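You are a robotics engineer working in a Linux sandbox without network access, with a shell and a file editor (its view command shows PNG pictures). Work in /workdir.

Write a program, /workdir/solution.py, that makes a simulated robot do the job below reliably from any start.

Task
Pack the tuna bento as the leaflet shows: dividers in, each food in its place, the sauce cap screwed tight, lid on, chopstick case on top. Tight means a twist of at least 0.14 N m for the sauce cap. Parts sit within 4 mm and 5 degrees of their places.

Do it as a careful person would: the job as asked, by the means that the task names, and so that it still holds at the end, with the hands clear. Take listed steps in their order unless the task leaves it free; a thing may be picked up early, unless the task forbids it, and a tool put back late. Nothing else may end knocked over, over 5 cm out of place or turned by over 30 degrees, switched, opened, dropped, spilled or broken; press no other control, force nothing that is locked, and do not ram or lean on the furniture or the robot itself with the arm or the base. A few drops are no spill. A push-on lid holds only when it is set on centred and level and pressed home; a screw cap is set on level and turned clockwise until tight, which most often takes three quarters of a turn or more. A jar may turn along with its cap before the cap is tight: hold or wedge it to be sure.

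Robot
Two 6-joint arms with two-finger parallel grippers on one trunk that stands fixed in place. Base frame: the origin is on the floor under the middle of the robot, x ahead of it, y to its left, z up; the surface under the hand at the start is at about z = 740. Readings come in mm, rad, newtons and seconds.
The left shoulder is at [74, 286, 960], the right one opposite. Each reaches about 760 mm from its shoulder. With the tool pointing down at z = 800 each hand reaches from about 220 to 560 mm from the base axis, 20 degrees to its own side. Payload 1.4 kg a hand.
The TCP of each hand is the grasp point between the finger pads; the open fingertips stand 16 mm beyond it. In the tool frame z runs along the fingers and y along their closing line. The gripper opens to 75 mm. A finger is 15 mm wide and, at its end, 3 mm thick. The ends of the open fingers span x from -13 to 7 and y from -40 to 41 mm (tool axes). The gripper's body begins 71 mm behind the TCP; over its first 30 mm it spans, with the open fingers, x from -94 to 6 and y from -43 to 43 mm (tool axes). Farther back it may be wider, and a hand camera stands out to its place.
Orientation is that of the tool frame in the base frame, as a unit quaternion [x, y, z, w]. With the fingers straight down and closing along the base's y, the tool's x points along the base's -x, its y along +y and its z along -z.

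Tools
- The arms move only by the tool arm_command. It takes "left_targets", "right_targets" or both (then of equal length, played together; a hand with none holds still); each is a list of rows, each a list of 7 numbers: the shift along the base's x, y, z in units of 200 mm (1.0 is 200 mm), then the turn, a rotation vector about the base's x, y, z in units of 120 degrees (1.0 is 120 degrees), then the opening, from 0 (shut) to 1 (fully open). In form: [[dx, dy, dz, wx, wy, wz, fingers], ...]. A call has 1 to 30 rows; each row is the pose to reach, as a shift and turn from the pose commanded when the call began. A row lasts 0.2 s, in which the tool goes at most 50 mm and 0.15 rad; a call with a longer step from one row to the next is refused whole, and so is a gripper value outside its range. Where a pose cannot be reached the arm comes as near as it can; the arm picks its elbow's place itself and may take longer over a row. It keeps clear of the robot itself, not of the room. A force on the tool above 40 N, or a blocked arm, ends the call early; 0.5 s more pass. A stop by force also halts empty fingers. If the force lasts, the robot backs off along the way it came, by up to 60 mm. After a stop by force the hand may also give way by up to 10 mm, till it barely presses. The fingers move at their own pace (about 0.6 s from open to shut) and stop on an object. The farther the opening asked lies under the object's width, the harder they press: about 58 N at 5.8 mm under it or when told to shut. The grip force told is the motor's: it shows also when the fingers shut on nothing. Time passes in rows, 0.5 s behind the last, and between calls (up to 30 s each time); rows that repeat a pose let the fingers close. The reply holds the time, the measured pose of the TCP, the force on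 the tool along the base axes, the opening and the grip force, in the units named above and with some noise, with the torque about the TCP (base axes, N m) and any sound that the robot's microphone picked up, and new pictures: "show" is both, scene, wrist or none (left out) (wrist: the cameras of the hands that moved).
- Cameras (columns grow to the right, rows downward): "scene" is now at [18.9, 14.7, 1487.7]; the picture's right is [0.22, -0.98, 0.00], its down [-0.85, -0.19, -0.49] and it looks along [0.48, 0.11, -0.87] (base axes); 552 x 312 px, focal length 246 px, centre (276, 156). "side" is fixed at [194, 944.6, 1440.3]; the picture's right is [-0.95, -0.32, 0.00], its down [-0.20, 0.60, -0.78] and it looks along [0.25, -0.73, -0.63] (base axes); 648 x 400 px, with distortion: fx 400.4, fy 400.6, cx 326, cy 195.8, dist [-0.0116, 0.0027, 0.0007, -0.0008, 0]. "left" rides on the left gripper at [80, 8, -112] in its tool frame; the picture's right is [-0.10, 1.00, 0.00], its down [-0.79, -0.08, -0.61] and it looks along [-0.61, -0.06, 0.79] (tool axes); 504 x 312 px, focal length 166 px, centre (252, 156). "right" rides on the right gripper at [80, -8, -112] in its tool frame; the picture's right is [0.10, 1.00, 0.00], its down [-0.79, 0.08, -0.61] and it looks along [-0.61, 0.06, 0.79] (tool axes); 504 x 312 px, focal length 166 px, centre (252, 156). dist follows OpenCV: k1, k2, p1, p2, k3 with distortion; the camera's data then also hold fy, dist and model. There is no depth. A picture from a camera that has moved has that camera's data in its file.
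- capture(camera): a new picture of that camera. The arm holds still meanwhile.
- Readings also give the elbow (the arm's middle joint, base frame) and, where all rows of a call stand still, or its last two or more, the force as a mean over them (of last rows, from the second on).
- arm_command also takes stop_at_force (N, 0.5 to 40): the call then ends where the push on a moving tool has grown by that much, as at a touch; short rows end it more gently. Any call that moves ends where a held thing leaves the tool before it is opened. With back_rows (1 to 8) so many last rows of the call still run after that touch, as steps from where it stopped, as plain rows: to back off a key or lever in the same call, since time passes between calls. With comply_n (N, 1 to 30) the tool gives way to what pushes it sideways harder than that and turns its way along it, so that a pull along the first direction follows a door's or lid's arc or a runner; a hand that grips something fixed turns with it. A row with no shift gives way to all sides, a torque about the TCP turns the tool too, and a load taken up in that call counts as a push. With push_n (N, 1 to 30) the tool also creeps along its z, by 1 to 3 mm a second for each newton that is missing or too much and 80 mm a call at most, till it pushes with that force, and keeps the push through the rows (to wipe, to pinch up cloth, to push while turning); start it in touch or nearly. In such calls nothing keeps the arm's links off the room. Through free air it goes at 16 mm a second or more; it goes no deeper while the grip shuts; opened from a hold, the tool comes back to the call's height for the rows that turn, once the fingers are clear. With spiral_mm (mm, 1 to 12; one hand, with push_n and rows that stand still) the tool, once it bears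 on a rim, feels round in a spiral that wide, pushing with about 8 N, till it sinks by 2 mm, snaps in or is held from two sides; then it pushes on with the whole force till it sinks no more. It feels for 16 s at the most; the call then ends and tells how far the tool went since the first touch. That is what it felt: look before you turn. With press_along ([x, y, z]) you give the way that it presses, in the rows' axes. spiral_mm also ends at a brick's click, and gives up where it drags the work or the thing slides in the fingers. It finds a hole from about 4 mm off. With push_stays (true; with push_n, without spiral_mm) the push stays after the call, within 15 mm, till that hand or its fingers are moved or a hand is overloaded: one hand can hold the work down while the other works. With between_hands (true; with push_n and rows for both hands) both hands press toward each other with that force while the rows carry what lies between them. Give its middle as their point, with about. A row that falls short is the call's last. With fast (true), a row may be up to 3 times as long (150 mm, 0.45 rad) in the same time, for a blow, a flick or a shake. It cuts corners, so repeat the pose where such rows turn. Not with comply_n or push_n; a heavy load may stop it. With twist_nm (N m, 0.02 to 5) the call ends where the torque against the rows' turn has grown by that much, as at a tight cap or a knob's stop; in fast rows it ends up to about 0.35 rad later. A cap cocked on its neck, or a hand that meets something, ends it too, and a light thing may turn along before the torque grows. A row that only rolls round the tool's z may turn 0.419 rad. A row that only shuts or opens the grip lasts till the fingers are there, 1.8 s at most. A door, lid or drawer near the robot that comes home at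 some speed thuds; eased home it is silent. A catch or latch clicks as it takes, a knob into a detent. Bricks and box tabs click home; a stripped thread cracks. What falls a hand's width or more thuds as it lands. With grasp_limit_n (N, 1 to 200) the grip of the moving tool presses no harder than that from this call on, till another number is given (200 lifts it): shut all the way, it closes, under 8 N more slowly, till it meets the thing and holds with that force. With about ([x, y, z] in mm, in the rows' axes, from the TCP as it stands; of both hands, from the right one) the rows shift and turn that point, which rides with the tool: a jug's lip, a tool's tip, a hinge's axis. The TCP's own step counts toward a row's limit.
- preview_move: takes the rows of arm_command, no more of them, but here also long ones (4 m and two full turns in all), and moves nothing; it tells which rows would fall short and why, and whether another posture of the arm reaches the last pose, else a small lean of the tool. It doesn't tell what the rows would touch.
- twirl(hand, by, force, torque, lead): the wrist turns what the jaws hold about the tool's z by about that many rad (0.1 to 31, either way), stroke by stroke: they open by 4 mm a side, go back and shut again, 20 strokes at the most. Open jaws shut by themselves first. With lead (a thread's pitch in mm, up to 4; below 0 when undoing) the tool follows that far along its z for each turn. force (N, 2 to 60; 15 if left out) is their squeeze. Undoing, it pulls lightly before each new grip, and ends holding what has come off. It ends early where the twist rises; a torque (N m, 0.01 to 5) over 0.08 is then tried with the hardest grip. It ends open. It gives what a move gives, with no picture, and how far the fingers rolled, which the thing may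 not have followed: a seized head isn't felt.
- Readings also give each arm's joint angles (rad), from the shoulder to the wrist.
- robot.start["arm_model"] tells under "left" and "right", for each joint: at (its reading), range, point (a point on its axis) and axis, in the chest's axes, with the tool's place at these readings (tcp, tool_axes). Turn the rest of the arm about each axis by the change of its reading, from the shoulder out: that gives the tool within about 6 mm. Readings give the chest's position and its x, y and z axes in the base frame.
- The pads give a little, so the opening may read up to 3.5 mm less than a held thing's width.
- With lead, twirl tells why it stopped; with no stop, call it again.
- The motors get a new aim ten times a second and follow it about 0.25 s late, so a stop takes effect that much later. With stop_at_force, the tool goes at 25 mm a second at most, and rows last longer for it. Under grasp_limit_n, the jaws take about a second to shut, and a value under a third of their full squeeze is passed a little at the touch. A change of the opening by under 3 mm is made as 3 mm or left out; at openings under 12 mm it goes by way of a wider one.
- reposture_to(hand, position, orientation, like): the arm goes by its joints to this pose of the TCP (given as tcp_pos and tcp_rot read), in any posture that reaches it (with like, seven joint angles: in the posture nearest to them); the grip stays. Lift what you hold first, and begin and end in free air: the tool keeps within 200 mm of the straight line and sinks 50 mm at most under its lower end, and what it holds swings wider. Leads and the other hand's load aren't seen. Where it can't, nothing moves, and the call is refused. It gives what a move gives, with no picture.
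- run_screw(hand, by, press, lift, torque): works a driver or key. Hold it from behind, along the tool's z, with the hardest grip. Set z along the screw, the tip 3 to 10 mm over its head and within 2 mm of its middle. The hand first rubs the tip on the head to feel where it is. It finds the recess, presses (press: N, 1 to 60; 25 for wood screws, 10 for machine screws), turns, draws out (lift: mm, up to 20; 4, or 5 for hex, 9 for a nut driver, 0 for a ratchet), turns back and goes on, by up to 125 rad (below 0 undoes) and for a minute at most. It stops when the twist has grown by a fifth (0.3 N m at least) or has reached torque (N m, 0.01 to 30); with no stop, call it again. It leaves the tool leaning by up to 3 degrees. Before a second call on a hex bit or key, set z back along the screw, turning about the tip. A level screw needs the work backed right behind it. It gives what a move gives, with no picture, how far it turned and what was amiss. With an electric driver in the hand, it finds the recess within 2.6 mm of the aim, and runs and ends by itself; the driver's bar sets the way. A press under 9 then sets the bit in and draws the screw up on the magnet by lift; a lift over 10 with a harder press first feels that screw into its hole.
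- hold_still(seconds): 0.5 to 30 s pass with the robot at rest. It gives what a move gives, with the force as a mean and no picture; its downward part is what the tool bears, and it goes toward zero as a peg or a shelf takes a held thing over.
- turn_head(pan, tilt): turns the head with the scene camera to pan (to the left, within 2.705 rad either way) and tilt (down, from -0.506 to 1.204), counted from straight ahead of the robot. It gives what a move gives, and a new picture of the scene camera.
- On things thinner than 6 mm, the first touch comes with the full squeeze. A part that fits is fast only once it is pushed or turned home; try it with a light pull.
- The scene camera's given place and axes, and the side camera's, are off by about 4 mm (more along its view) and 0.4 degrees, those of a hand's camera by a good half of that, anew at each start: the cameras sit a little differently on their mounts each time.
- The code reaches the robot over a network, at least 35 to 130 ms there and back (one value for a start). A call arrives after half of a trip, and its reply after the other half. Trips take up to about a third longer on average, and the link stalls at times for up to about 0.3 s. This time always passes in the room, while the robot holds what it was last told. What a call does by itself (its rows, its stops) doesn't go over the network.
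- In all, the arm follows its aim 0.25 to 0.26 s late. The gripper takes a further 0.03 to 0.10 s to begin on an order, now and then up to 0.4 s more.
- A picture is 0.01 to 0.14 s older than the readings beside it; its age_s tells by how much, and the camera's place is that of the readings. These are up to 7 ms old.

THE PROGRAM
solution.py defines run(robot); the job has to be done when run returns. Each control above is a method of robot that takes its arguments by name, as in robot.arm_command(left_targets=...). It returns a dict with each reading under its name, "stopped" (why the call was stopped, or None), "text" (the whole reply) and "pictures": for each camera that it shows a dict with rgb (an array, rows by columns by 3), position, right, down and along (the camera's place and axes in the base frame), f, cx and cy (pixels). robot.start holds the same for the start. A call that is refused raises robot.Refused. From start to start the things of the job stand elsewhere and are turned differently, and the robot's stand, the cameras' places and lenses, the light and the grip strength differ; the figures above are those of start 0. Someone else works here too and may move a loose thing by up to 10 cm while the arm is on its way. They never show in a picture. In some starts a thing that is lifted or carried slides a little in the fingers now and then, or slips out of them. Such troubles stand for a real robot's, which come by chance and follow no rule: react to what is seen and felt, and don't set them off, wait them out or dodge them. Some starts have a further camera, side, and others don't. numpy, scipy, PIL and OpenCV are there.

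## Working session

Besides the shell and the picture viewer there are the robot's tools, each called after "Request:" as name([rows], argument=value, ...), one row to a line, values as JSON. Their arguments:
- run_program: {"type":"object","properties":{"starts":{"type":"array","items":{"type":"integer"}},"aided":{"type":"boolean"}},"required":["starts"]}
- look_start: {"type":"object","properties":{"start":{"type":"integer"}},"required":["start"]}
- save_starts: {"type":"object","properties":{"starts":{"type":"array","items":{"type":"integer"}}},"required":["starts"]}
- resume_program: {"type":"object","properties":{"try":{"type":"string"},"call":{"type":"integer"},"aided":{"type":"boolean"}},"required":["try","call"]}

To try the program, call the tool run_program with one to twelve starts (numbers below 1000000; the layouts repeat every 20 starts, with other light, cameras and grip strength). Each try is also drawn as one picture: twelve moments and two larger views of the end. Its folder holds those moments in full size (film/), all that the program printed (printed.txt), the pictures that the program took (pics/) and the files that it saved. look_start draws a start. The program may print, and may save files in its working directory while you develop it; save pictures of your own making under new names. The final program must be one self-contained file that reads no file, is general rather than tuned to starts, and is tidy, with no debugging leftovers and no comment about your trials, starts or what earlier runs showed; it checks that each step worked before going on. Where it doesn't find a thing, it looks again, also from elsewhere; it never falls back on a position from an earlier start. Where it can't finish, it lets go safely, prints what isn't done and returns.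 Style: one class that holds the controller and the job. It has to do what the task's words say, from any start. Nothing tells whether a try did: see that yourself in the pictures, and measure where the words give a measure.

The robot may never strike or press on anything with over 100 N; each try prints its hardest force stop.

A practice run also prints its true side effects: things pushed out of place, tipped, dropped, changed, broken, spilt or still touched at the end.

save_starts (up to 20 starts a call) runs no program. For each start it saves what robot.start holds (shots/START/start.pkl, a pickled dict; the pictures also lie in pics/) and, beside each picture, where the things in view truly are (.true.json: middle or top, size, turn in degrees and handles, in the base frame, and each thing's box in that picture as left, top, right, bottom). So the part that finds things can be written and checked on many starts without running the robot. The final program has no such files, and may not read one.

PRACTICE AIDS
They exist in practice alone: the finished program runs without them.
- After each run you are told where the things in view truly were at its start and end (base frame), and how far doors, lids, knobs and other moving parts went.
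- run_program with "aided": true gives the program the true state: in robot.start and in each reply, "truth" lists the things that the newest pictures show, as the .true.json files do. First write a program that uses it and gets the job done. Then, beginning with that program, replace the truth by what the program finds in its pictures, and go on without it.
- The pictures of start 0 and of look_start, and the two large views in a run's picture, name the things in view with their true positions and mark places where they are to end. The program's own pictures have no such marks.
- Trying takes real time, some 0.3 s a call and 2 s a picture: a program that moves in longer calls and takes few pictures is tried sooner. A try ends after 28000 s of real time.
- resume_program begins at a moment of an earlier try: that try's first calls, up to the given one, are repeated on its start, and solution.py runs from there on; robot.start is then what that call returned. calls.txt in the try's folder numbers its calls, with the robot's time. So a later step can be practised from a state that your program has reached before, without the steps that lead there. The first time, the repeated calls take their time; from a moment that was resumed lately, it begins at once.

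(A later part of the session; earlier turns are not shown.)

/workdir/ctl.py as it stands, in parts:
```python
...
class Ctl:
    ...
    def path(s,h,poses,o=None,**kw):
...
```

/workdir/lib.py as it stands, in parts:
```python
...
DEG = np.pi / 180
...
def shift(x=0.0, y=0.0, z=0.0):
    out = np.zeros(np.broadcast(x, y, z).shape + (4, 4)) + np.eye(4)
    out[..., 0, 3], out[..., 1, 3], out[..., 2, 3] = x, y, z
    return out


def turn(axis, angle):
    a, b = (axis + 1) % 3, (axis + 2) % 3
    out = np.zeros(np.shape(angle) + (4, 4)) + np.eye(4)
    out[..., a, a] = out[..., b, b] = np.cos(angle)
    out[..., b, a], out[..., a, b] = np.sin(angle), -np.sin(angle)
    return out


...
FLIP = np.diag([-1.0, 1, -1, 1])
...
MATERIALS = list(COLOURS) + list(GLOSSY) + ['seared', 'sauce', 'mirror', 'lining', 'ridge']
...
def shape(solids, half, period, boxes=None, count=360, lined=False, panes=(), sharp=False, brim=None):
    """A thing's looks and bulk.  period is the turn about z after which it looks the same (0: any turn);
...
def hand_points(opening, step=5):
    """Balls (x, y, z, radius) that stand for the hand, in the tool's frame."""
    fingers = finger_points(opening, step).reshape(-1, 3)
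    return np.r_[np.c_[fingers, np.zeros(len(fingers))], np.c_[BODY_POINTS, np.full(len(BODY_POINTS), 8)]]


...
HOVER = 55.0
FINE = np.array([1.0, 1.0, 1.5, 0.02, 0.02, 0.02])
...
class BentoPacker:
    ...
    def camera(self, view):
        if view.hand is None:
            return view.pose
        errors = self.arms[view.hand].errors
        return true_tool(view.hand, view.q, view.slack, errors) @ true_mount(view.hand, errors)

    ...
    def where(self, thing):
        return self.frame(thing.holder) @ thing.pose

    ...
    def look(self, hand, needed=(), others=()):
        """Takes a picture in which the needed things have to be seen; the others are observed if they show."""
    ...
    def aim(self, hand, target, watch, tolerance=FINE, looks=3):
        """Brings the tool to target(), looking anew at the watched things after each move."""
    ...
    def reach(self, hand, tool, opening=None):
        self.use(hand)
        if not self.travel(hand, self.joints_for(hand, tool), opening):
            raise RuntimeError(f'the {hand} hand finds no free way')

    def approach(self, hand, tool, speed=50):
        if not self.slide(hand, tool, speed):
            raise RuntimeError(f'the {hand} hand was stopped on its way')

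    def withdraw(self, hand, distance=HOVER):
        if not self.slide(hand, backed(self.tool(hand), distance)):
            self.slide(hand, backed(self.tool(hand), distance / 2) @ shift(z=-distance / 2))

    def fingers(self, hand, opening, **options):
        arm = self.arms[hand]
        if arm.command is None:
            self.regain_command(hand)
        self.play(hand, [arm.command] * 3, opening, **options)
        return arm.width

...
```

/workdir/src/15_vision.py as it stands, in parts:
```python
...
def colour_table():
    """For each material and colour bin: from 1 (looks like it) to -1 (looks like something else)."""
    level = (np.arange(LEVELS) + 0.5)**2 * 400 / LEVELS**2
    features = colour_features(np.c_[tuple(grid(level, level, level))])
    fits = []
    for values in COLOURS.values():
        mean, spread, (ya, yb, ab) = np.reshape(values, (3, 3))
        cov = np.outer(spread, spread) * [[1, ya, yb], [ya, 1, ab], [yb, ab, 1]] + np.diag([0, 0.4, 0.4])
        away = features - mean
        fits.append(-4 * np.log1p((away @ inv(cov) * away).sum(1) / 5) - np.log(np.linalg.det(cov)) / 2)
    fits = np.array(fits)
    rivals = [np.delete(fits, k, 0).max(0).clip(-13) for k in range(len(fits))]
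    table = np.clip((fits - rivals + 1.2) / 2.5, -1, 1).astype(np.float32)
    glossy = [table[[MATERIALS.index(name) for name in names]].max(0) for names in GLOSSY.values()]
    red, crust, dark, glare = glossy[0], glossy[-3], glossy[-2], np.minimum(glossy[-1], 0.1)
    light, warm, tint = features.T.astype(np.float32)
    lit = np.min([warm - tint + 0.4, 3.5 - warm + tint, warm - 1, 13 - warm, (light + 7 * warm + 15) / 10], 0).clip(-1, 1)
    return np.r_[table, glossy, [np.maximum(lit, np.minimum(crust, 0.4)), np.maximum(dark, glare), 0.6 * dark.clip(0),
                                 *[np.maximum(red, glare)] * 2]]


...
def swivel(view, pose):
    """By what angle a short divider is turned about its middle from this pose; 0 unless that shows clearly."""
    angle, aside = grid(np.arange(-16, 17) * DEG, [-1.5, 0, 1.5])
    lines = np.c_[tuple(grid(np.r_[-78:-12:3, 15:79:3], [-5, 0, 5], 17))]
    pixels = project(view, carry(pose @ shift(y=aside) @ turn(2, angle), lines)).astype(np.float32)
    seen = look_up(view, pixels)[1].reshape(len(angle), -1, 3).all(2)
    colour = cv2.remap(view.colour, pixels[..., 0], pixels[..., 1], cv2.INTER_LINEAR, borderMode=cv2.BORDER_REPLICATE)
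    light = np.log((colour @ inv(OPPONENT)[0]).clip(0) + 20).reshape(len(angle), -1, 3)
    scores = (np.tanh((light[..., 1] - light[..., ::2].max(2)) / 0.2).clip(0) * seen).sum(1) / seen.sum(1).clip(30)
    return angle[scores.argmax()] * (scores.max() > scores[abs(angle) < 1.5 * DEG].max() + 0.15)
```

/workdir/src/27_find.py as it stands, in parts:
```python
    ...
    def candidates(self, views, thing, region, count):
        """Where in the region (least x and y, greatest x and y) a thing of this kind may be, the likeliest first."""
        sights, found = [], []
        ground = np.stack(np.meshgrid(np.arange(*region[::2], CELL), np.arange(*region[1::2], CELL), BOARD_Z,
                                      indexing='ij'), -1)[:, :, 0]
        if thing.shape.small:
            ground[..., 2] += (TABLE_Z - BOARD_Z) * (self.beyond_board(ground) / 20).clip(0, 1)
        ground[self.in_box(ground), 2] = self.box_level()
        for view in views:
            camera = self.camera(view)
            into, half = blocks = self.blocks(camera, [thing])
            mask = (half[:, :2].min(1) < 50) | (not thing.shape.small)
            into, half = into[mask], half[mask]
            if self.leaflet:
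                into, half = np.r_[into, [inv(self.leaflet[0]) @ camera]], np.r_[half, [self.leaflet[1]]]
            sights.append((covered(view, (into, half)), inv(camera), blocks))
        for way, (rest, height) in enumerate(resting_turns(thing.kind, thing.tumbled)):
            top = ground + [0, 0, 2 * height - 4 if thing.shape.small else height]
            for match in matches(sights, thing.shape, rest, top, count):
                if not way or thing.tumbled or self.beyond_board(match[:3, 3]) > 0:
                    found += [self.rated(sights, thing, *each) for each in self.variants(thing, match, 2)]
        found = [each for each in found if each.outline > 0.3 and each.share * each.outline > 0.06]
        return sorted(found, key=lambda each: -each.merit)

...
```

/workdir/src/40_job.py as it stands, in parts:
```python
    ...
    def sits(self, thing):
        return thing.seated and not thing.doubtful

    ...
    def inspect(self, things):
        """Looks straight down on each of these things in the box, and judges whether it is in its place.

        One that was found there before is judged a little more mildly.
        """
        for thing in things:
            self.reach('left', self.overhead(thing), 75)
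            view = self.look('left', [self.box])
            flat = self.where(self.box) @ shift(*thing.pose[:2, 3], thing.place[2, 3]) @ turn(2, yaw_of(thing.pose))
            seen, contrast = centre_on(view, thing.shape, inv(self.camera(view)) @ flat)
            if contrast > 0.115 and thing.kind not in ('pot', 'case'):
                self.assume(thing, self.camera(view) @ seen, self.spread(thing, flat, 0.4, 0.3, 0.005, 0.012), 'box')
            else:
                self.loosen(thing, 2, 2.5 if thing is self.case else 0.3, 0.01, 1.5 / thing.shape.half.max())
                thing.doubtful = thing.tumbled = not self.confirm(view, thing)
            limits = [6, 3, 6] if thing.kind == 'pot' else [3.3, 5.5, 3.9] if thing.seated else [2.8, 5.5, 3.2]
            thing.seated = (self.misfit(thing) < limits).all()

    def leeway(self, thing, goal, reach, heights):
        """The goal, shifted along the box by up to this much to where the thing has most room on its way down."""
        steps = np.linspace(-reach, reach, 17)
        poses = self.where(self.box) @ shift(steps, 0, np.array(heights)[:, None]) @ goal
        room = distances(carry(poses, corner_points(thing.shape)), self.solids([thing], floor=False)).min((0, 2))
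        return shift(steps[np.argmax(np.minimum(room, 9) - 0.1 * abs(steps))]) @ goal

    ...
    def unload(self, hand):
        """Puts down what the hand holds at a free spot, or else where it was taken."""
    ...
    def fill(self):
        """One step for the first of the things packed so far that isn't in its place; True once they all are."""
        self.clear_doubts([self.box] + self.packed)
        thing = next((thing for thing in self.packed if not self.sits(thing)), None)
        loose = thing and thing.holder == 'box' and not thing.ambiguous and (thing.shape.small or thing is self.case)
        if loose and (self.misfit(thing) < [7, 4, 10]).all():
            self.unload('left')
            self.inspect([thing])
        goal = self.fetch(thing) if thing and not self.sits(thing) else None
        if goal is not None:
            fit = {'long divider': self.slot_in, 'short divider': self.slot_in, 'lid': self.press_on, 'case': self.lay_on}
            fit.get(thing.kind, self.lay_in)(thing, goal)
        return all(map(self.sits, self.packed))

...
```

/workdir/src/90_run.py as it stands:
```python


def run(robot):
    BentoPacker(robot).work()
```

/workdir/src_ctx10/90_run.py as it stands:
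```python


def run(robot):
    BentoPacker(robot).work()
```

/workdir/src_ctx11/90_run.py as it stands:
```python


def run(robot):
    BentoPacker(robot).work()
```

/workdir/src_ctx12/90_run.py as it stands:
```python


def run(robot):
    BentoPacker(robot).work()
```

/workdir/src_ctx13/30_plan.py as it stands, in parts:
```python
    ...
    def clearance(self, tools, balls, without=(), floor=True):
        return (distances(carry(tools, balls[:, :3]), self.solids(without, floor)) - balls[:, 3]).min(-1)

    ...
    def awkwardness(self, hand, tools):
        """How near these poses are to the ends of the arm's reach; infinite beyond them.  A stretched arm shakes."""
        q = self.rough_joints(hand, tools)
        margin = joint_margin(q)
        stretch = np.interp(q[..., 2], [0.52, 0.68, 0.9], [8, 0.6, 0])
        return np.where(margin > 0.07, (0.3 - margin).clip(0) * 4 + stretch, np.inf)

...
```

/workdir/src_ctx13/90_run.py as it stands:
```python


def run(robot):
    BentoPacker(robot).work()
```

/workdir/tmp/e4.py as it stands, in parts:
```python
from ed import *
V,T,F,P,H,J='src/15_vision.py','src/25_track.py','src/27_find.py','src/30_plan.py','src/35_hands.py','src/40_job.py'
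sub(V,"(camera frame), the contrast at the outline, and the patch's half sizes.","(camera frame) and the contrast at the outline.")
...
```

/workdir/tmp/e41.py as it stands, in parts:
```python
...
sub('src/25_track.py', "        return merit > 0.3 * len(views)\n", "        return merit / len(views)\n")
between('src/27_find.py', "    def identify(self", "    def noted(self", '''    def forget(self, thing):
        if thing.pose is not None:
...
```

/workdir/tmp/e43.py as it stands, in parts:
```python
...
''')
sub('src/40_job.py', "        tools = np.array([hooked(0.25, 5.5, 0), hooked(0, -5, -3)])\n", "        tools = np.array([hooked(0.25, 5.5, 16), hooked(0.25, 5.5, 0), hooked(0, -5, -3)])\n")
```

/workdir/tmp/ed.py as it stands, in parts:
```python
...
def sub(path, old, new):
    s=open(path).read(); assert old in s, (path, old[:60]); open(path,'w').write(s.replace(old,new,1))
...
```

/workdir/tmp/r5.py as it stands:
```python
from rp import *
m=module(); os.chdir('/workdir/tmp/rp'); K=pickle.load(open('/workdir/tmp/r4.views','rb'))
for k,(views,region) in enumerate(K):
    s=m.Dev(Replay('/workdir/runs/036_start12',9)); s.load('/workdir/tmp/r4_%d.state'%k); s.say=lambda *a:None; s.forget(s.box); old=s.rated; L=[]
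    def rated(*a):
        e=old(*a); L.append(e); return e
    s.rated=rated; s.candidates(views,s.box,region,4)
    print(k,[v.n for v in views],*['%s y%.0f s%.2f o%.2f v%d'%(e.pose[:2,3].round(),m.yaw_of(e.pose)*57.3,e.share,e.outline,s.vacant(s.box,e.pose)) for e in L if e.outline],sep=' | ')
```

```bash
cd /workdir; python - <<'EOF'
import sys; sys.path.insert(0,'tmp')
from ed import *
sub('src/15_vision.py',"""(scores.max() > scores[abs(angle) < 1.5 * DEG].max() + 0.15)
""","""(seen.mean() > 0.5 and scores.max() > scores[abs(angle) < 1.5 * DEG].max() + 0.15)
""")
sub('src/40_job.py',"""            view = self.look('left', [self.box])
            flat =""","""            view = self.look('left', [self.box])
            self.check_dividers(view)
            flat =""")
sub('src/40_job.py',"""    def leeway(self""",'''    def check_dividers(self, view):
        """Only their joints hold the short dividers, so a push may swivel them."""
        for divider in self.dividers[1:] * (self.box.kind == 'divided box'):
            angle = swivel(view, inv(self.camera(view)) @ self.where(self.box) @ divider.place)
            if abs(angle) > 3.5 * DEG and divider.tries < 3:
                divider.pose, divider.seated = divider.place @ turn(2, angle), False

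    def square_up(self, divider):
        """Takes a swivelled divider by the top of one end and turns it back, then checks on what stands beside it."""
        self.unload('left')
        grips = turn(2, np.array([0, np.pi])) @ shift(-62, 0, 27) @ FLIP
        tools = self.where(self.box) @ np.array([[divider.pose], [divider.place]]) @ grips
        room = self.clearance(tools, hand_points(20), [divider])
        grip = grips[np.argmin((self.awkwardness('left', tools) + 0.3 * (6 - room).clip(0)).sum(0))]
        at = lambda pose, up: self.where(self.box) @ shift(z=up) @ pose @ grip
        divider.tries += 1
        self.reach('left', at(divider.pose, HOVER), 20)
        self.look('left', [self.box])
        for up in (16, 0):
            self.approach('left', at(divider.pose, up), 30)
            self.aim('left', lambda: at(divider.pose, up), [self.box], FINE * 1.3)
        self.fingers('left', 0, grasp_limit_n=15)
        self.approach('left', at(divider.place, 0), 10)
        self.aim('left', lambda: at(divider.place, 0), [self.box])
        self.fingers('left', 16)
        self.withdraw('left')
        divider.pose, divider.seated = divider.place, True
        self.inspect([thing for thing in self.packed if thing.shape.small and self.sits(thing)])

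    def leeway(self''')
sub('src/40_job.py',"""        loose = thing and thing.holder""","""        if thing in self.dividers and self.box.kind == 'divided box':
            self.square_up(thing)
            return False
        loose = thing and thing.holder""")
sub('src/27_find.py',"each.share * each.outline > 0.06]","each.share * each.outline > (0.02 if thing.shape.lined else 0.06)]")
sub('src/15_vision.py',"""    return np.r_[table, glossy, [np.maximum(lit, np.minimum(crust, 0.4)), np.maximum(dark, glare), 0.6 * dark.clip(0),
                                 *[np.maximum(red, glare)] * 2]]""","""    food = np.minimum(table[[MATERIALS.index(name) for name in ('yellow', 'green', 'fat')]].max(0), 0.1)
    return np.r_[table, glossy, [np.maximum(lit, np.minimum(crust, 0.4)), np.maximum(dark, glare), 0.6 * dark.clip(0),
                                 np.max([red, glare, food], 0), np.maximum(red, glare)]]""")
EOF
./build.sh exp/j1.py; python tmp/r5.py; sed -n '/def rough_joints/,/def outlooks/p' src/30_plan.py; python tmp/c1.py 036_15 565 584 left | cut -c1-120;  python tmp/v4.py -k1.4 -c110,20,290,200 036_15:561 036_15:567 036_15:571 036_15:575 036_15:578 036_15:580 036_15:589 036_15:602
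```

```text
0 | [970, 972, 974] | [471. 410.] y104 s0.24 o0.59 v1 | [468. 362.] y11 s0.04 o0.25 v1 | [442. 395.] y71 s0.12 o0.31 v1 | [452. 427.] y14 s0.02 o0.33 v1
1 | [1023, 1025] | [492. 369.] y132 s0.14 o0.23 v1 | [446. 387.] y153 s0.16 o0.26 v1 | [475. 410.] y97 s0.38 o0.34 v1 | [469. 369.] y51 s0.21 o0.25 v1
2 | [1051, 1053] | [487. 397.] y156 s0.20 o0.22 v1 | [466. 430.] y67 s0.18 o0.27 v1 | [492. 381.] y136 s0.22 o0.23 v1 | [488. 437.] y173 s0.15 o0.25 v1
3 | [1055, 1057] | [470. 402.] y104 s0.45 o0.69 v1 | [456. 452.] y113 s0.22 o0.34 v1 | [475. 428.] y135 s0.12 o0.26 v1 | [438. 401.] y35 s0.17 o0.24 v0
4 | [1059, 1061] | [441. 409.] y152 s0.17 o0.29 v0 | [465. 404.] y89 s0.31 o0.40 v1 | [491. 394.] y130 s0.17 o0.27 v1 | [441. 373.] y11 s0.22 o0.31 v1
5 | [1087, 1089] | [492. 387.] y124 s0.25 o0.33 v1 | [491. 410.] y159 s0.17 o0.24 v1 | [467. 391.] y50 s0.17 o0.27 v1 | [469. 424.] y68 s0.17 o0.28 v1
6 | [1091, 1093] | [446. 393.] y47 s0.29 o0.24 v1 | [456. 408.] y59 s0.39 o0.26 v1 | [454. 427.] y79 s0.46 o0.22 v1 | [432. 409.] y23 s0.29 o0.29 v0
    def rough_joints(self, hand, tools):
        errors = self.arms[hand].errors
        return inverse(hand, tools) - errors[:6] - errors[6:12] * [0, 10, 5, 1, 0, 0]

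    def awkwardness(self, hand, tools):
        """How near these poses are to the ends of the arm's reach; infinite beyond them.  A stretched arm shakes."""
        q = self.rough_joints(hand, tools)
        margin = joint_margin(q)
        stretch = np.interp(q[..., 2], [0.52, 0.68, 0.9], [8, 0.6, 0])
        return np.where(margin > 0.07, (0.3 - margin).clip(0) * 4 + stretch, np.inf)

    def route(self, hand, goal, balls, margin):
        """Joint angles to pass on the way to these, so that the hand keeps clear; None if there are none."""
        arm = self.arms[hand]
        ends = np.array([arm.goal, goal])
        tools = true_tool(hand, ends, 0, arm.errors)
        room = np.minimum(self.clearance(tools, balls), margin)
        inward = unit([60, 300 * SIDE[hand]] - tools[:, :2, 3])
        ways = [ends]
        for rise, pull in sorted(zip(*grid([0, 20, 45, 75, 110, 160, 220], [0, 40, 100, 170])), key=sum):
            raised = shift(*(pull * inward).T, tools[:, 2, 3].max() + rise - tools[:, 2, 3]) @ tools
            above = np.clip(self.joints_for(hand, raised), JOINT_LOW + 0.05, JOINT_HIGH - 0.05)
            ways.append(np.r_[ends[:1], above, ends[1:]])
        for way in ways:
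            path = np.vstack([np.linspace(a, b, int((abs(b - a) * JOINT_LEVER).sum() / 15) + 2)
                              for a, b in zip(way, way[1:])])
            gone = np.r_[0, np.cumsum(norm(np.diff(path, axis=0) * JOINT_LEVER, axis=1))]
            needed = np.minimum(np.minimum(room[0] + 0.15 * gone, room[1] + 0.15 * (gone[-1] - gone)), margin) - 2
            if (self.clearance(true_tool(hand, path, 0, arm.errors), balls) > needed).all():
                return way[1:]
        return None

    def travel(self, hand, goal, opening=None):
        """Takes the arm to these joint angles through free air."""
        arm = self.arms[hand]
        for _ in range(3):
            if arm.command is None:
                self.regain_command(hand)
            width = arm.width if self.held(hand) else max(arm.width, opening or 0)
            way = self.route(hand, goal, self.bulk(hand, width), arm.margin)
            if way is None:
                return False
            pace, opening = (0.6, None) if self.held(hand) else (1.0, opening)
            if self.follow(hand, self.sweep(hand, way, pace), opening):
                return True
        return False

    def slide(self, hand, tool, speed=60, rest=2, **options):
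        """Moves the tool straight to this pose, at about so many mm a second."""
        arm = self.arms[hand]
        if arm.command is None:
            self.regain_command(hand)
        path = self.joints_for(hand, straight(true_tool(hand, arm.goal, arm.slack, arm.errors), tool, speed / 5))
        if joint_margin(path[-1]) < -0.01:
            return None
        return self.follow(hand, np.clip(path, JOINT_LOW, JOINT_HIGH), rest=rest, **options)

    def park(self, hand):
        if abs(self.arms[hand].q - PARKED[hand]).max() > 0.1:
            self.travel(hand, PARKED[hand], 75)

    def use(self, hand):
        """Gets the other arm out of this one's way."""
        for other in SIDE:
            if other != hand:
                self.park(other)

    # ------------------------------------------------------------ choosing views

    def outlooks(self, hand, points, heights, count=9000):
566 arm ['l16'] [667.8  11.5 829. ] F [-1.9 -0.6  2.9] T [0.04, 0.05, -0.1] w 40.9 q6 -0.67
568 arm ['l6'] [678.6  20.1 793.6] F [-13.1   4.4   2.2] T [0.02, 0.08, 0.08] w 40.9 q6 -0.70
570 arm ['l3'] [683.8  21.4 799.5] F [-7.4  2.4  1.3] T [-0.05, 0.09, -0.01] w 40.9 q6 -0.70
571 arm ['l3'] [680.7  22.5 795.1] F [-9.7  4.   2. ] T [0.06, -0.09, 0.02] w 40.9 q6 -0.69
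572 arm ['l1'] [680.2  22.8 795.1] F [-10.9   4.8   1.7] T [0.01, -0.07, 0.04] w 40.9 q6 -0.69
574 arm ['l5'] [686.7  27.2 778.5] F [-12.2   5.    1. ] T [0.02, 0.04, 0.11] w 40.9 q6 -0.71
576 arm ['l3'] [691.5  26.1 783.3] F [-4.6  1.3  1.3] T [0.05, 0.07, -0.1] w 40.9 q6 -0.70
577 arm ['l3'] [689.1  28.9 780.5] F [-11.    4.6   2.9] T [-0.03, -0.1, -0.09] w 40.9 q6 -0.69
578 arm ['l3'] [688.3  28.3 778.8] F [-13.4   6.9   3. ] T [0.04, -0.11, -0.02] w 40.9 q6 -0.69
579 arm ['l1'] [689.8  27.7 781.7] F [ 0.9 -0.9  0.6] T [0.1, 0.01, 0.02] w 40.9 q6 -0.69
581 arm ['l3'] [693.2  27.3 785.3] F [ 2.  -1.7  0.2] T [0.08, -0.07, -0.02] w 0.0 q6 -0.69
582 arm ['l3'] [692.7  27.3 784.9] F [-3.5  2.   0.9] T [0.01, -0.08, 0.01] w 39.9 q6 -0.69
583 arm ['l8'] [671.9   8.9 836.6] F [12.3 -5.7 -2.6] T [-0.06, -0.08, -0.1] w 39.9 q6 -0.67
584 arm ['l30'] [617.  110.1 860. ] F [ 6.8 -2.1 -1.8] T [0.07, -0.07, -0.03] w 74.9 q6 1.88
```

```bash
cd /workdir && ls && wc -l src/* && cat build.sh && ls runs | tail -20
```

```text
__pycache__
build.sh
ctl.py
dev.py
exp
geo.py
harness.py
kin.py
lg.sh
lib.py
mk.sh
mock.py
mont.py
pics
runs
sb.sh
shots
solution.py
src
src_ctx10
src_ctx11
src_ctx12
src_ctx13
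src_ctx4
src_ctx5
src_ctx6
src_ctx7
src_ctx8
src_ctx9
start0
summ.py
tmp
up.py
    75 src/00_head.py
   101 src/05_arm.py
   159 src/10_shapes.py
   290 src/15_vision.py
    55 src/16_room.py
    81 src/17_match.py
    90 src/18_grips.py
   171 src/20_class.py
   170 src/25_track.py
   266 src/27_find.py
   138 src/30_plan.py
   386 src/35_hands.py
   579 src/40_job.py
     4 src/90_run.py
  2565 total
#!/bin/bash
# ./build.sh            -> final solution.py ; ./build.sh exp/NAME.py -> solution.py with dev harness
cd /workdir; cat src/[0-8]*.py > lib.py
if [ -z "$1" ]; then cat lib.py src/90_run.py > solution.py
elif [ "$1" != lib ]; then (echo "import os; os.environ['OMP_NUM_THREADS']=os.environ['OPENBLAS_NUM_THREADS']='1'"; cat lib.py harness.py "$1") > solution.py; fi
034_start15
034_start17
034_start18
034_start6
034_start7
034_start9
035_start16
035_start36
035_start56
035_start76
036_start11
036_start12
036_start13
036_start14
036_start15
036_start16
036_start17
036_start18
037_start12
038_start12
```

View /workdir/tmp/a.png

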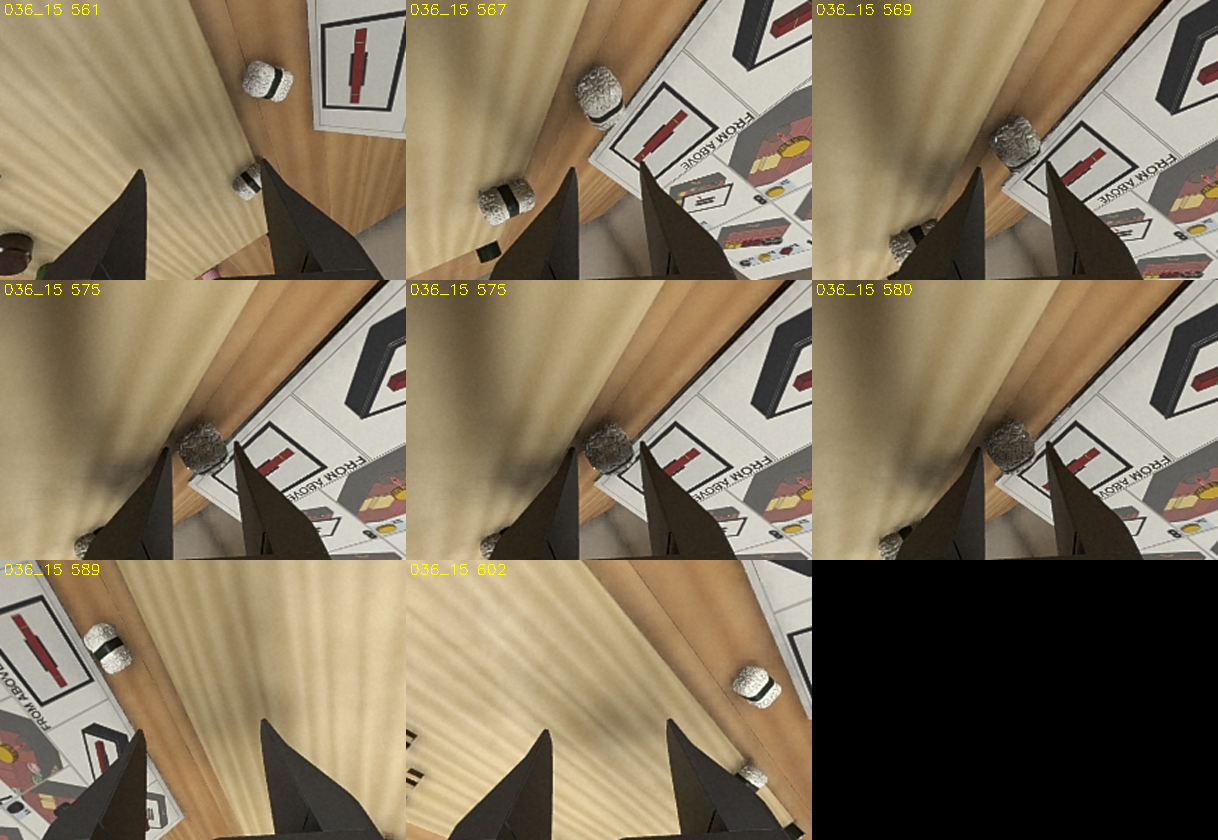

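```bash
cd /workdir && cat src/00_head.py src/05_arm.py src/30_plan.py
```

```text
"""Packs the tuna bento as its leaflet shows.

The left arm assembles; the right arm hands it the things that lie beyond its reach.  The arms' readings
are a few degrees off, so one Kalman filter estimates their errors together with the places of all things,
from the edges of known shapes in the hand cameras' pictures.  Lengths are in mm, angles in rad.
"""
from contextlib import suppress
from itertools import islice
from types import SimpleNamespace

import cv2
import numpy as np
from numpy.linalg import inv, norm
from scipy.spatial.transform import Rotation

DEG = np.pi / 180
TABLE_Z, BOARD_Z = 740.0, 750.0
BOARD_HALF = np.array([161.4, 441, 5])


# ---------------------------------------------------------------- rigid poses (4 x 4, any leading axes)

def shift(x=0.0, y=0.0, z=0.0):
    out = np.zeros(np.broadcast(x, y, z).shape + (4, 4)) + np.eye(4)
    out[..., 0, 3], out[..., 1, 3], out[..., 2, 3] = x, y, z
    return out


def turn(axis, angle):
    a, b = (axis + 1) % 3, (axis + 2) % 3
    out = np.zeros(np.shape(angle) + (4, 4)) + np.eye(4)
    out[..., a, a] = out[..., b, b] = np.cos(angle)
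    out[..., b, a], out[..., a, b] = np.sin(angle), -np.sin(angle)
    return out


def twist(step):
    """The pose for a shift and a rotation vector."""
    step = np.array(step, float)
    out = shift(step[..., 0], step[..., 1], step[..., 2])
    spin = Rotation.from_rotvec(step[..., 3:].reshape(-1, 3))
    out[..., :3, :3] = spin.as_matrix().reshape(step.shape[:-1] + (3, 3))
    return out


def untwist(pose):
    spin = Rotation.from_matrix(pose[..., :3, :3].reshape(-1, 3, 3)).as_rotvec()
    return np.concatenate([pose[..., :3, 3], spin.reshape(pose.shape[:-2] + (3,))], -1)


def carry(pose, points):
    return points @ np.swapaxes(pose[..., :3, :3], -1, -2) + pose[..., None, :3, 3]


def unit(vectors):
    return vectors / (norm(vectors, axis=-1, keepdims=True) + 1e-9)


def yaw_of(pose):
    return np.arctan2(pose[..., 1, 0] - pose[..., 0, 1], pose[..., 0, 0] + pose[..., 1, 1])


def tilt_of(pose):
    return np.arccos(np.clip(pose[..., 2, 2], -1, 1))


def wrap(angle, period=2 * np.pi):
    return (angle + period / 2) % period - period / 2


def grid(*axes):
    """All combinations of the axes' values, one flat array for each axis."""
    return [values.ravel() for values in np.meshgrid(*axes, indexing='ij')]


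# ---------------------------------------------------------------- the arm

SIDE = {'left': 1, 'right': -1}
JOINT_LOW = np.array([-2.0, -1.3, 0.45, -1.47, -1.4, -1.99])
JOINT_HIGH = np.array([2.0, 1.9, 2.9, 1.49, 1.4, 1.99])
JOINT_SINK = np.array([0, 5, 3.5, 0, 0, 0]) / 1e3
FLIP = np.diag([-1.0, 1, -1, 1])
CAMERA_MOUNT = {'left': twist([79.5, 8.0, -111.5, -0.4964, -0.5476, 1.6019]),
                'right': twist([79.5, -7.7, -112.0, -0.5334, -0.4840, 1.4158])}


def links(hand, q):
    """Poses of shoulder, elbow, pitch joint, wrist and tool."""
    q = np.moveaxis(np.asarray(q), -1, 0)
    shoulder = shift(60, 300 * SIDE[hand], 960) @ turn(2, q[0]) @ shift(20)
    elbow = shoulder @ turn(1, q[1]) @ shift(z=264)
    pitch = elbow @ turn(1, q[2] - np.pi / 2) @ shift(245, 0, 60)
    wrist = pitch @ turn(1, q[3] - np.pi / 2) @ shift(z=-74)
    tool = wrist @ turn(0, q[4]) @ turn(2, q[5]) @ FLIP @ shift(44, 0, 166.3)
    return shoulder, elbow, pitch, wrist, tool


def forward(hand, q):
    return links(hand, q)[-1]


def inverse(hand, tool):
    """Joint angles for a tool pose; one that is too far gives an elbow angle below its range."""
    wrist = shift(-60, -300 * SIDE[hand], -960) @ tool @ shift(-44, 0, -166.3) @ FLIP
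    pan = np.arctan2(wrist[..., 1, 3], wrist[..., 0, 3])
    m = turn(2, -pan) @ wrist
    pitch = np.arctan2(m[..., 0, 2], m[..., 2, 2])
    out, up = m[..., 0, 3] - 20 + 74 * np.sin(pitch), m[..., 2, 3] + 74 * np.cos(pitch)
    span, upper, fore = np.hypot(out, up), 264.0, np.hypot(245, 60)
    lift = np.arctan2(out, up) - np.arccos(np.clip((upper**2 + span**2 - fore**2) / (2 * upper * span), -1, 1))
    bend = np.arccos(np.clip((span**2 - upper**2 - fore**2) / (2 * upper * fore), -1, 1)) + np.arctan2(60, 245)
    return np.stack([pan, lift, bend, pitch + np.pi - lift - bend, -np.arcsin(np.clip(m[..., 1, 2], -1, 1)),
                     np.arctan2(m[..., 1, 0], m[..., 1, 1])], -1)


def joint_margin(q):
    return np.minimum(q - JOINT_LOW, JOINT_HIGH - q).min(-1)


def gravity_load(hand, q):
    """Torque of the arm's own weight on each joint, N m."""
    shoulder, elbow, pitch, _, tool = links(hand, q)
    base = inv(shoulder)
    elbow, pitch, gripper = base @ elbow, base @ pitch, base @ tool @ shift(-34, 0, -116)
    at_pitch = 0.0108 * (gripper - pitch)[..., 0, 3]
    at_elbow = at_pitch + 0.02 * (pitch - elbow)[..., 0, 3]
    none = 0 * at_pitch
    return np.stack([none, at_elbow + 0.032 * elbow[..., 0, 3], at_elbow, at_pitch,
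                     -0.0108 * gripper[..., 1, 3], none], -1)


def friction_lag(hand, q):
    """How far each joint comes to rest behind its command."""
    return (np.array([6.5, 6, 7.5, 12.5, 13.5, 12.7]) + np.array([0, 2, 1.3, 0, 0, 0]) * abs(gravity_load(hand, q))) / 1e3


# An arm's errors, six numbers each: joint offset, sag per N m, play, wander, camera mount, arm base.
ERROR_MEAN = DEG * np.array([[0] * 6, [0, 0.03, 0, 0.4, 0.05, 0], [0.16, 0.07, 0.04, 0.04, 0.09, 0.08],
                             [0] * 6, [0] * 6, [0] * 6]).ravel()
ERROR_SPREAD = np.r_[DEG * np.array([1.2, 1.8, 1.8, 2.8, 2.2, 2.5, 0, 0.08, 0.15, 0.3, 0.4, 0]),
                     DEG * np.array([0.05] * 6 + [0.1, 0.12, 0.14, 0.2, 0.2, 0.2]),
                     [1.6, 1.3, 2.0], [0.25 * DEG] * 3, [2.5, 2.5, 2.0], [0.35 * DEG] * 3]
WANDER = slice(18, 24)


def true_tool(hand, q, slack, errors):
    """The tool's pose at these readings; slack tells at which end of its play each joint stands."""
    offset, sag, play, wander, _, base = np.moveaxis(errors.reshape(errors.shape[:-1] + (6, 6)), -2, 0)
    load = gravity_load(hand, q)
    droop = sag * load + np.array([0, 0, 0, 0.08, 0.08, 0]) * DEG * np.tanh(load / 0.08)
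    foot = shift(60, 300 * SIDE[hand], 900)
    return foot @ twist(base) @ inv(foot) @ forward(hand, q + offset + droop - play * slack + wander)


def true_mount(hand, errors):
    return CAMERA_MOUNT[hand] @ twist(errors[..., 24:30])


def finger_points(opening, step, hull=True):
    """Points on the edges of both fingers, in the tool's frame.  They look hollowed, but touch like their hull."""
    height = np.r_[np.arange(0, 48, step), 48, 60, 73, 87]
    front = np.interp(height, *([0, 87], [-8, -78]) if hull else ([0, 8, 16, 29, 43, 87], [-8, -11, -14, -22, -35, -78]))
    thick = np.interp(height, *([0, 87], [3, 20]) if hull else ([0, 12, 43, 87], [3, 3.7, 10, 21]))
    rear, half = np.interp(height, [0, 8, 16], [4, 6, 7]), opening / 2 + 0 * height
    lines = [(front, half), (front, half + (thick if hull else 3)), ((front + rear) / 2, half + thick),
             (rear, half + thick), (rear, half)]
    one = np.vstack([np.c_[x, y, 16 - height] for x, y in lines])
    return np.stack([one, one * [1, -1, 1]])


BODY_POINTS = np.vstack([np.c_[tuple(grid(np.linspace(-94, 6, 6), np.linspace(-46, 46, 5), [-71, -101]))],
                         np.c_[tuple(grid([-84, -44, -4], [-40, 0, 40], [-140, -180, -220]))],
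                         np.c_[tuple(grid([30, 55, 75], [-22, 0, 22], [-104, -150]))],
                         [(x, y, z) for x, z in ((92, -105), (104, -120), (104, -150)) for y in (-22, 0, 22)]])


    # ------------------------------------------------------------ keeping clear

    def solids(self, without=(), floor=True, room=True):
        solids = self.fixtures + self.floors * floor if room else []
        for thing in self.known(without):
            if thing.holder not in SIDE and not (thing.holder == 'box' and self.box in without):
                pose, shape = self.where(thing), thing.shape
                corner = 0 if shape.period else shape.half[0]
                solids += [(pose @ shift(*middle), half, corner) for middle, half in [*shape.boxes, *shape.panes]]
        return solids

    def clearance(self, tools, balls, without=(), floor=True):
        return (distances(carry(tools, balls[:, :3]), self.solids(without, floor)) - balls[:, 3]).min(-1)

    def held(self, hand):
        return next((thing for thing in self.things if thing.holder == hand), None)

    def bulk(self, hand, opening):
        """Balls for the hand with what it holds."""
        thing, balls = self.held(hand), hand_points(opening, 8)
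        if thing is None:
            balls = np.r_[balls, hand_points(opening / 3, 12)[:-len(BODY_POINTS)]]
        else:
            load = carry(thing.pose, corner_points(thing.shape))
            balls = np.r_[balls, np.c_[load, np.full(len(load), 12 * (thing is self.box))]]
        return balls

    def rough_joints(self, hand, tools):
        errors = self.arms[hand].errors
        return inverse(hand, tools) - errors[:6] - errors[6:12] * [0, 10, 5, 1, 0, 0]

    def awkwardness(self, hand, tools):
        """How near these poses are to the ends of the arm's reach; infinite beyond them.  A stretched arm shakes."""
        q = self.rough_joints(hand, tools)
        margin = joint_margin(q)
        stretch = np.interp(q[..., 2], [0.52, 0.68, 0.9], [8, 0.6, 0])
        return np.where(margin > 0.07, (0.3 - margin).clip(0) * 4 + stretch, np.inf)

    def route(self, hand, goal, balls, margin):
        """Joint angles to pass on the way to these, so that the hand keeps clear; None if there are none."""
        arm = self.arms[hand]
        ends = np.array([arm.goal, goal])
        tools = true_tool(hand, ends, 0, arm.errors)
        room = np.minimum(self.clearance(tools, balls), margin)
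        inward = unit([60, 300 * SIDE[hand]] - tools[:, :2, 3])
        ways = [ends]
        for rise, pull in sorted(zip(*grid([0, 20, 45, 75, 110, 160, 220], [0, 40, 100, 170])), key=sum):
            raised = shift(*(pull * inward).T, tools[:, 2, 3].max() + rise - tools[:, 2, 3]) @ tools
            above = np.clip(self.joints_for(hand, raised), JOINT_LOW + 0.05, JOINT_HIGH - 0.05)
            ways.append(np.r_[ends[:1], above, ends[1:]])
        for way in ways:
            path = np.vstack([np.linspace(a, b, int((abs(b - a) * JOINT_LEVER).sum() / 15) + 2)
                              for a, b in zip(way, way[1:])])
            gone = np.r_[0, np.cumsum(norm(np.diff(path, axis=0) * JOINT_LEVER, axis=1))]
            needed = np.minimum(np.minimum(room[0] + 0.15 * gone, room[1] + 0.15 * (gone[-1] - gone)), margin) - 2
            if (self.clearance(true_tool(hand, path, 0, arm.errors), balls) > needed).all():
                return way[1:]
        return None

    def travel(self, hand, goal, opening=None):
        """Takes the arm to these joint angles through free air."""
        arm = self.arms[hand]
        for _ in range(3):
            if arm.command is None:
                self.regain_command(hand)
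            width = arm.width if self.held(hand) else max(arm.width, opening or 0)
            way = self.route(hand, goal, self.bulk(hand, width), arm.margin)
            if way is None:
                return False
            pace, opening = (0.6, None) if self.held(hand) else (1.0, opening)
            if self.follow(hand, self.sweep(hand, way, pace), opening):
                return True
        return False

    def slide(self, hand, tool, speed=60, rest=2, **options):
        """Moves the tool straight to this pose, at about so many mm a second."""
        arm = self.arms[hand]
        if arm.command is None:
            self.regain_command(hand)
        path = self.joints_for(hand, straight(true_tool(hand, arm.goal, arm.slack, arm.errors), tool, speed / 5))
        if joint_margin(path[-1]) < -0.01:
            return None
        return self.follow(hand, np.clip(path, JOINT_LOW, JOINT_HIGH), rest=rest, **options)

    def park(self, hand):
        if abs(self.arms[hand].q - PARKED[hand]).max() > 0.1:
            self.travel(hand, PARKED[hand], 75)

    def use(self, hand):
        """Gets the other arm out of this one's way."""
        for other in SIDE:
            if other != hand:
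                self.park(other)

    # ------------------------------------------------------------ choosing views

    def outlooks(self, hand, points, heights, count=9000):
        """Random poses in reach near these points, and which points each one's camera sees beside the fingers."""
        draw = lambda low, high: self.rng.uniform(low, high, count)
        x, y, _ = points[self.rng.integers(len(points), size=count)].T
        reach = heights[1] - BOARD_Z
        tools = (shift(x + draw(-reach - 60, reach / 2), y + draw(-reach - 60, reach + 60), draw(*heights))
                 @ turn(2, draw(-np.pi, np.pi)) @ turn(0, draw(-0.4, 0.4)) @ turn(1, draw(-0.7, 0.5)) @ FLIP)
        tools = tools[self.awkwardness(hand, tools) < 1]
        return tools, in_sight(hand, tools, points)

    def calibrate(self, hand, count=7):
        """Learns the arm's errors from views of the box's rim in postures that differ much.

        If the views disagree, an early one has misled the filter, and it begins anew.
        """
        self.use(hand)
        arm, visited, misses, start = self.arms[hand], [self.arms[hand].q], 0, self.snapshot()
        for _ in range(4 * count):
            if misses > 1 and len(visited) < 6:
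                self.restore(*start)
                visited, misses, arm.margin = visited[:1], 0, 45
            rim = carry(self.box.pose, corner_points(self.box.shape, 60))
            tools, shows = self.outlooks(hand, rim[rim[:, 2] > self.box.pose[2, 3]], (850, 1000), 14000)
            best = np.argsort(-shows.mean(1), kind='stable')[:150]
            best = best[self.clearance(tools[best], self.bulk(hand, 75)) > arm.margin]
            share = shows[best].mean(1)
            q = self.joints_for(hand, tools[best[share >= min(0.75, 0.9 * share.max(initial=0))]])
            novelty = norm((q[:, None] - np.array(visited)) * [2, 1.5, 1.5, 2, 2, 0.6], axis=2).min(1)
            goal = q[np.argmax(novelty - 0.2 * abs(q - arm.q).max(1))]
            if self.travel(hand, goal, 75):
                view = self.picture(hand)
                misses += 1
                if self.observe(view, self.box):
                    visited, misses = visited + [goal], misses - 1
                    arm.margin = max(15, 45 - 8 * (len(visited) - 1))
                    steep = unit((self.camera(view) - self.dividers[0].pose)[:3, 3])[2] > 0.6
                    if len(visited) > 4 and steep and self.shown(view, self.dividers[0]) > 0.7:
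                        self.observe(view, self.dividers[0])
            if len(visited) > count:
                return
        raise RuntimeError(f'the {hand} hand does not see the box where it is expected')
```

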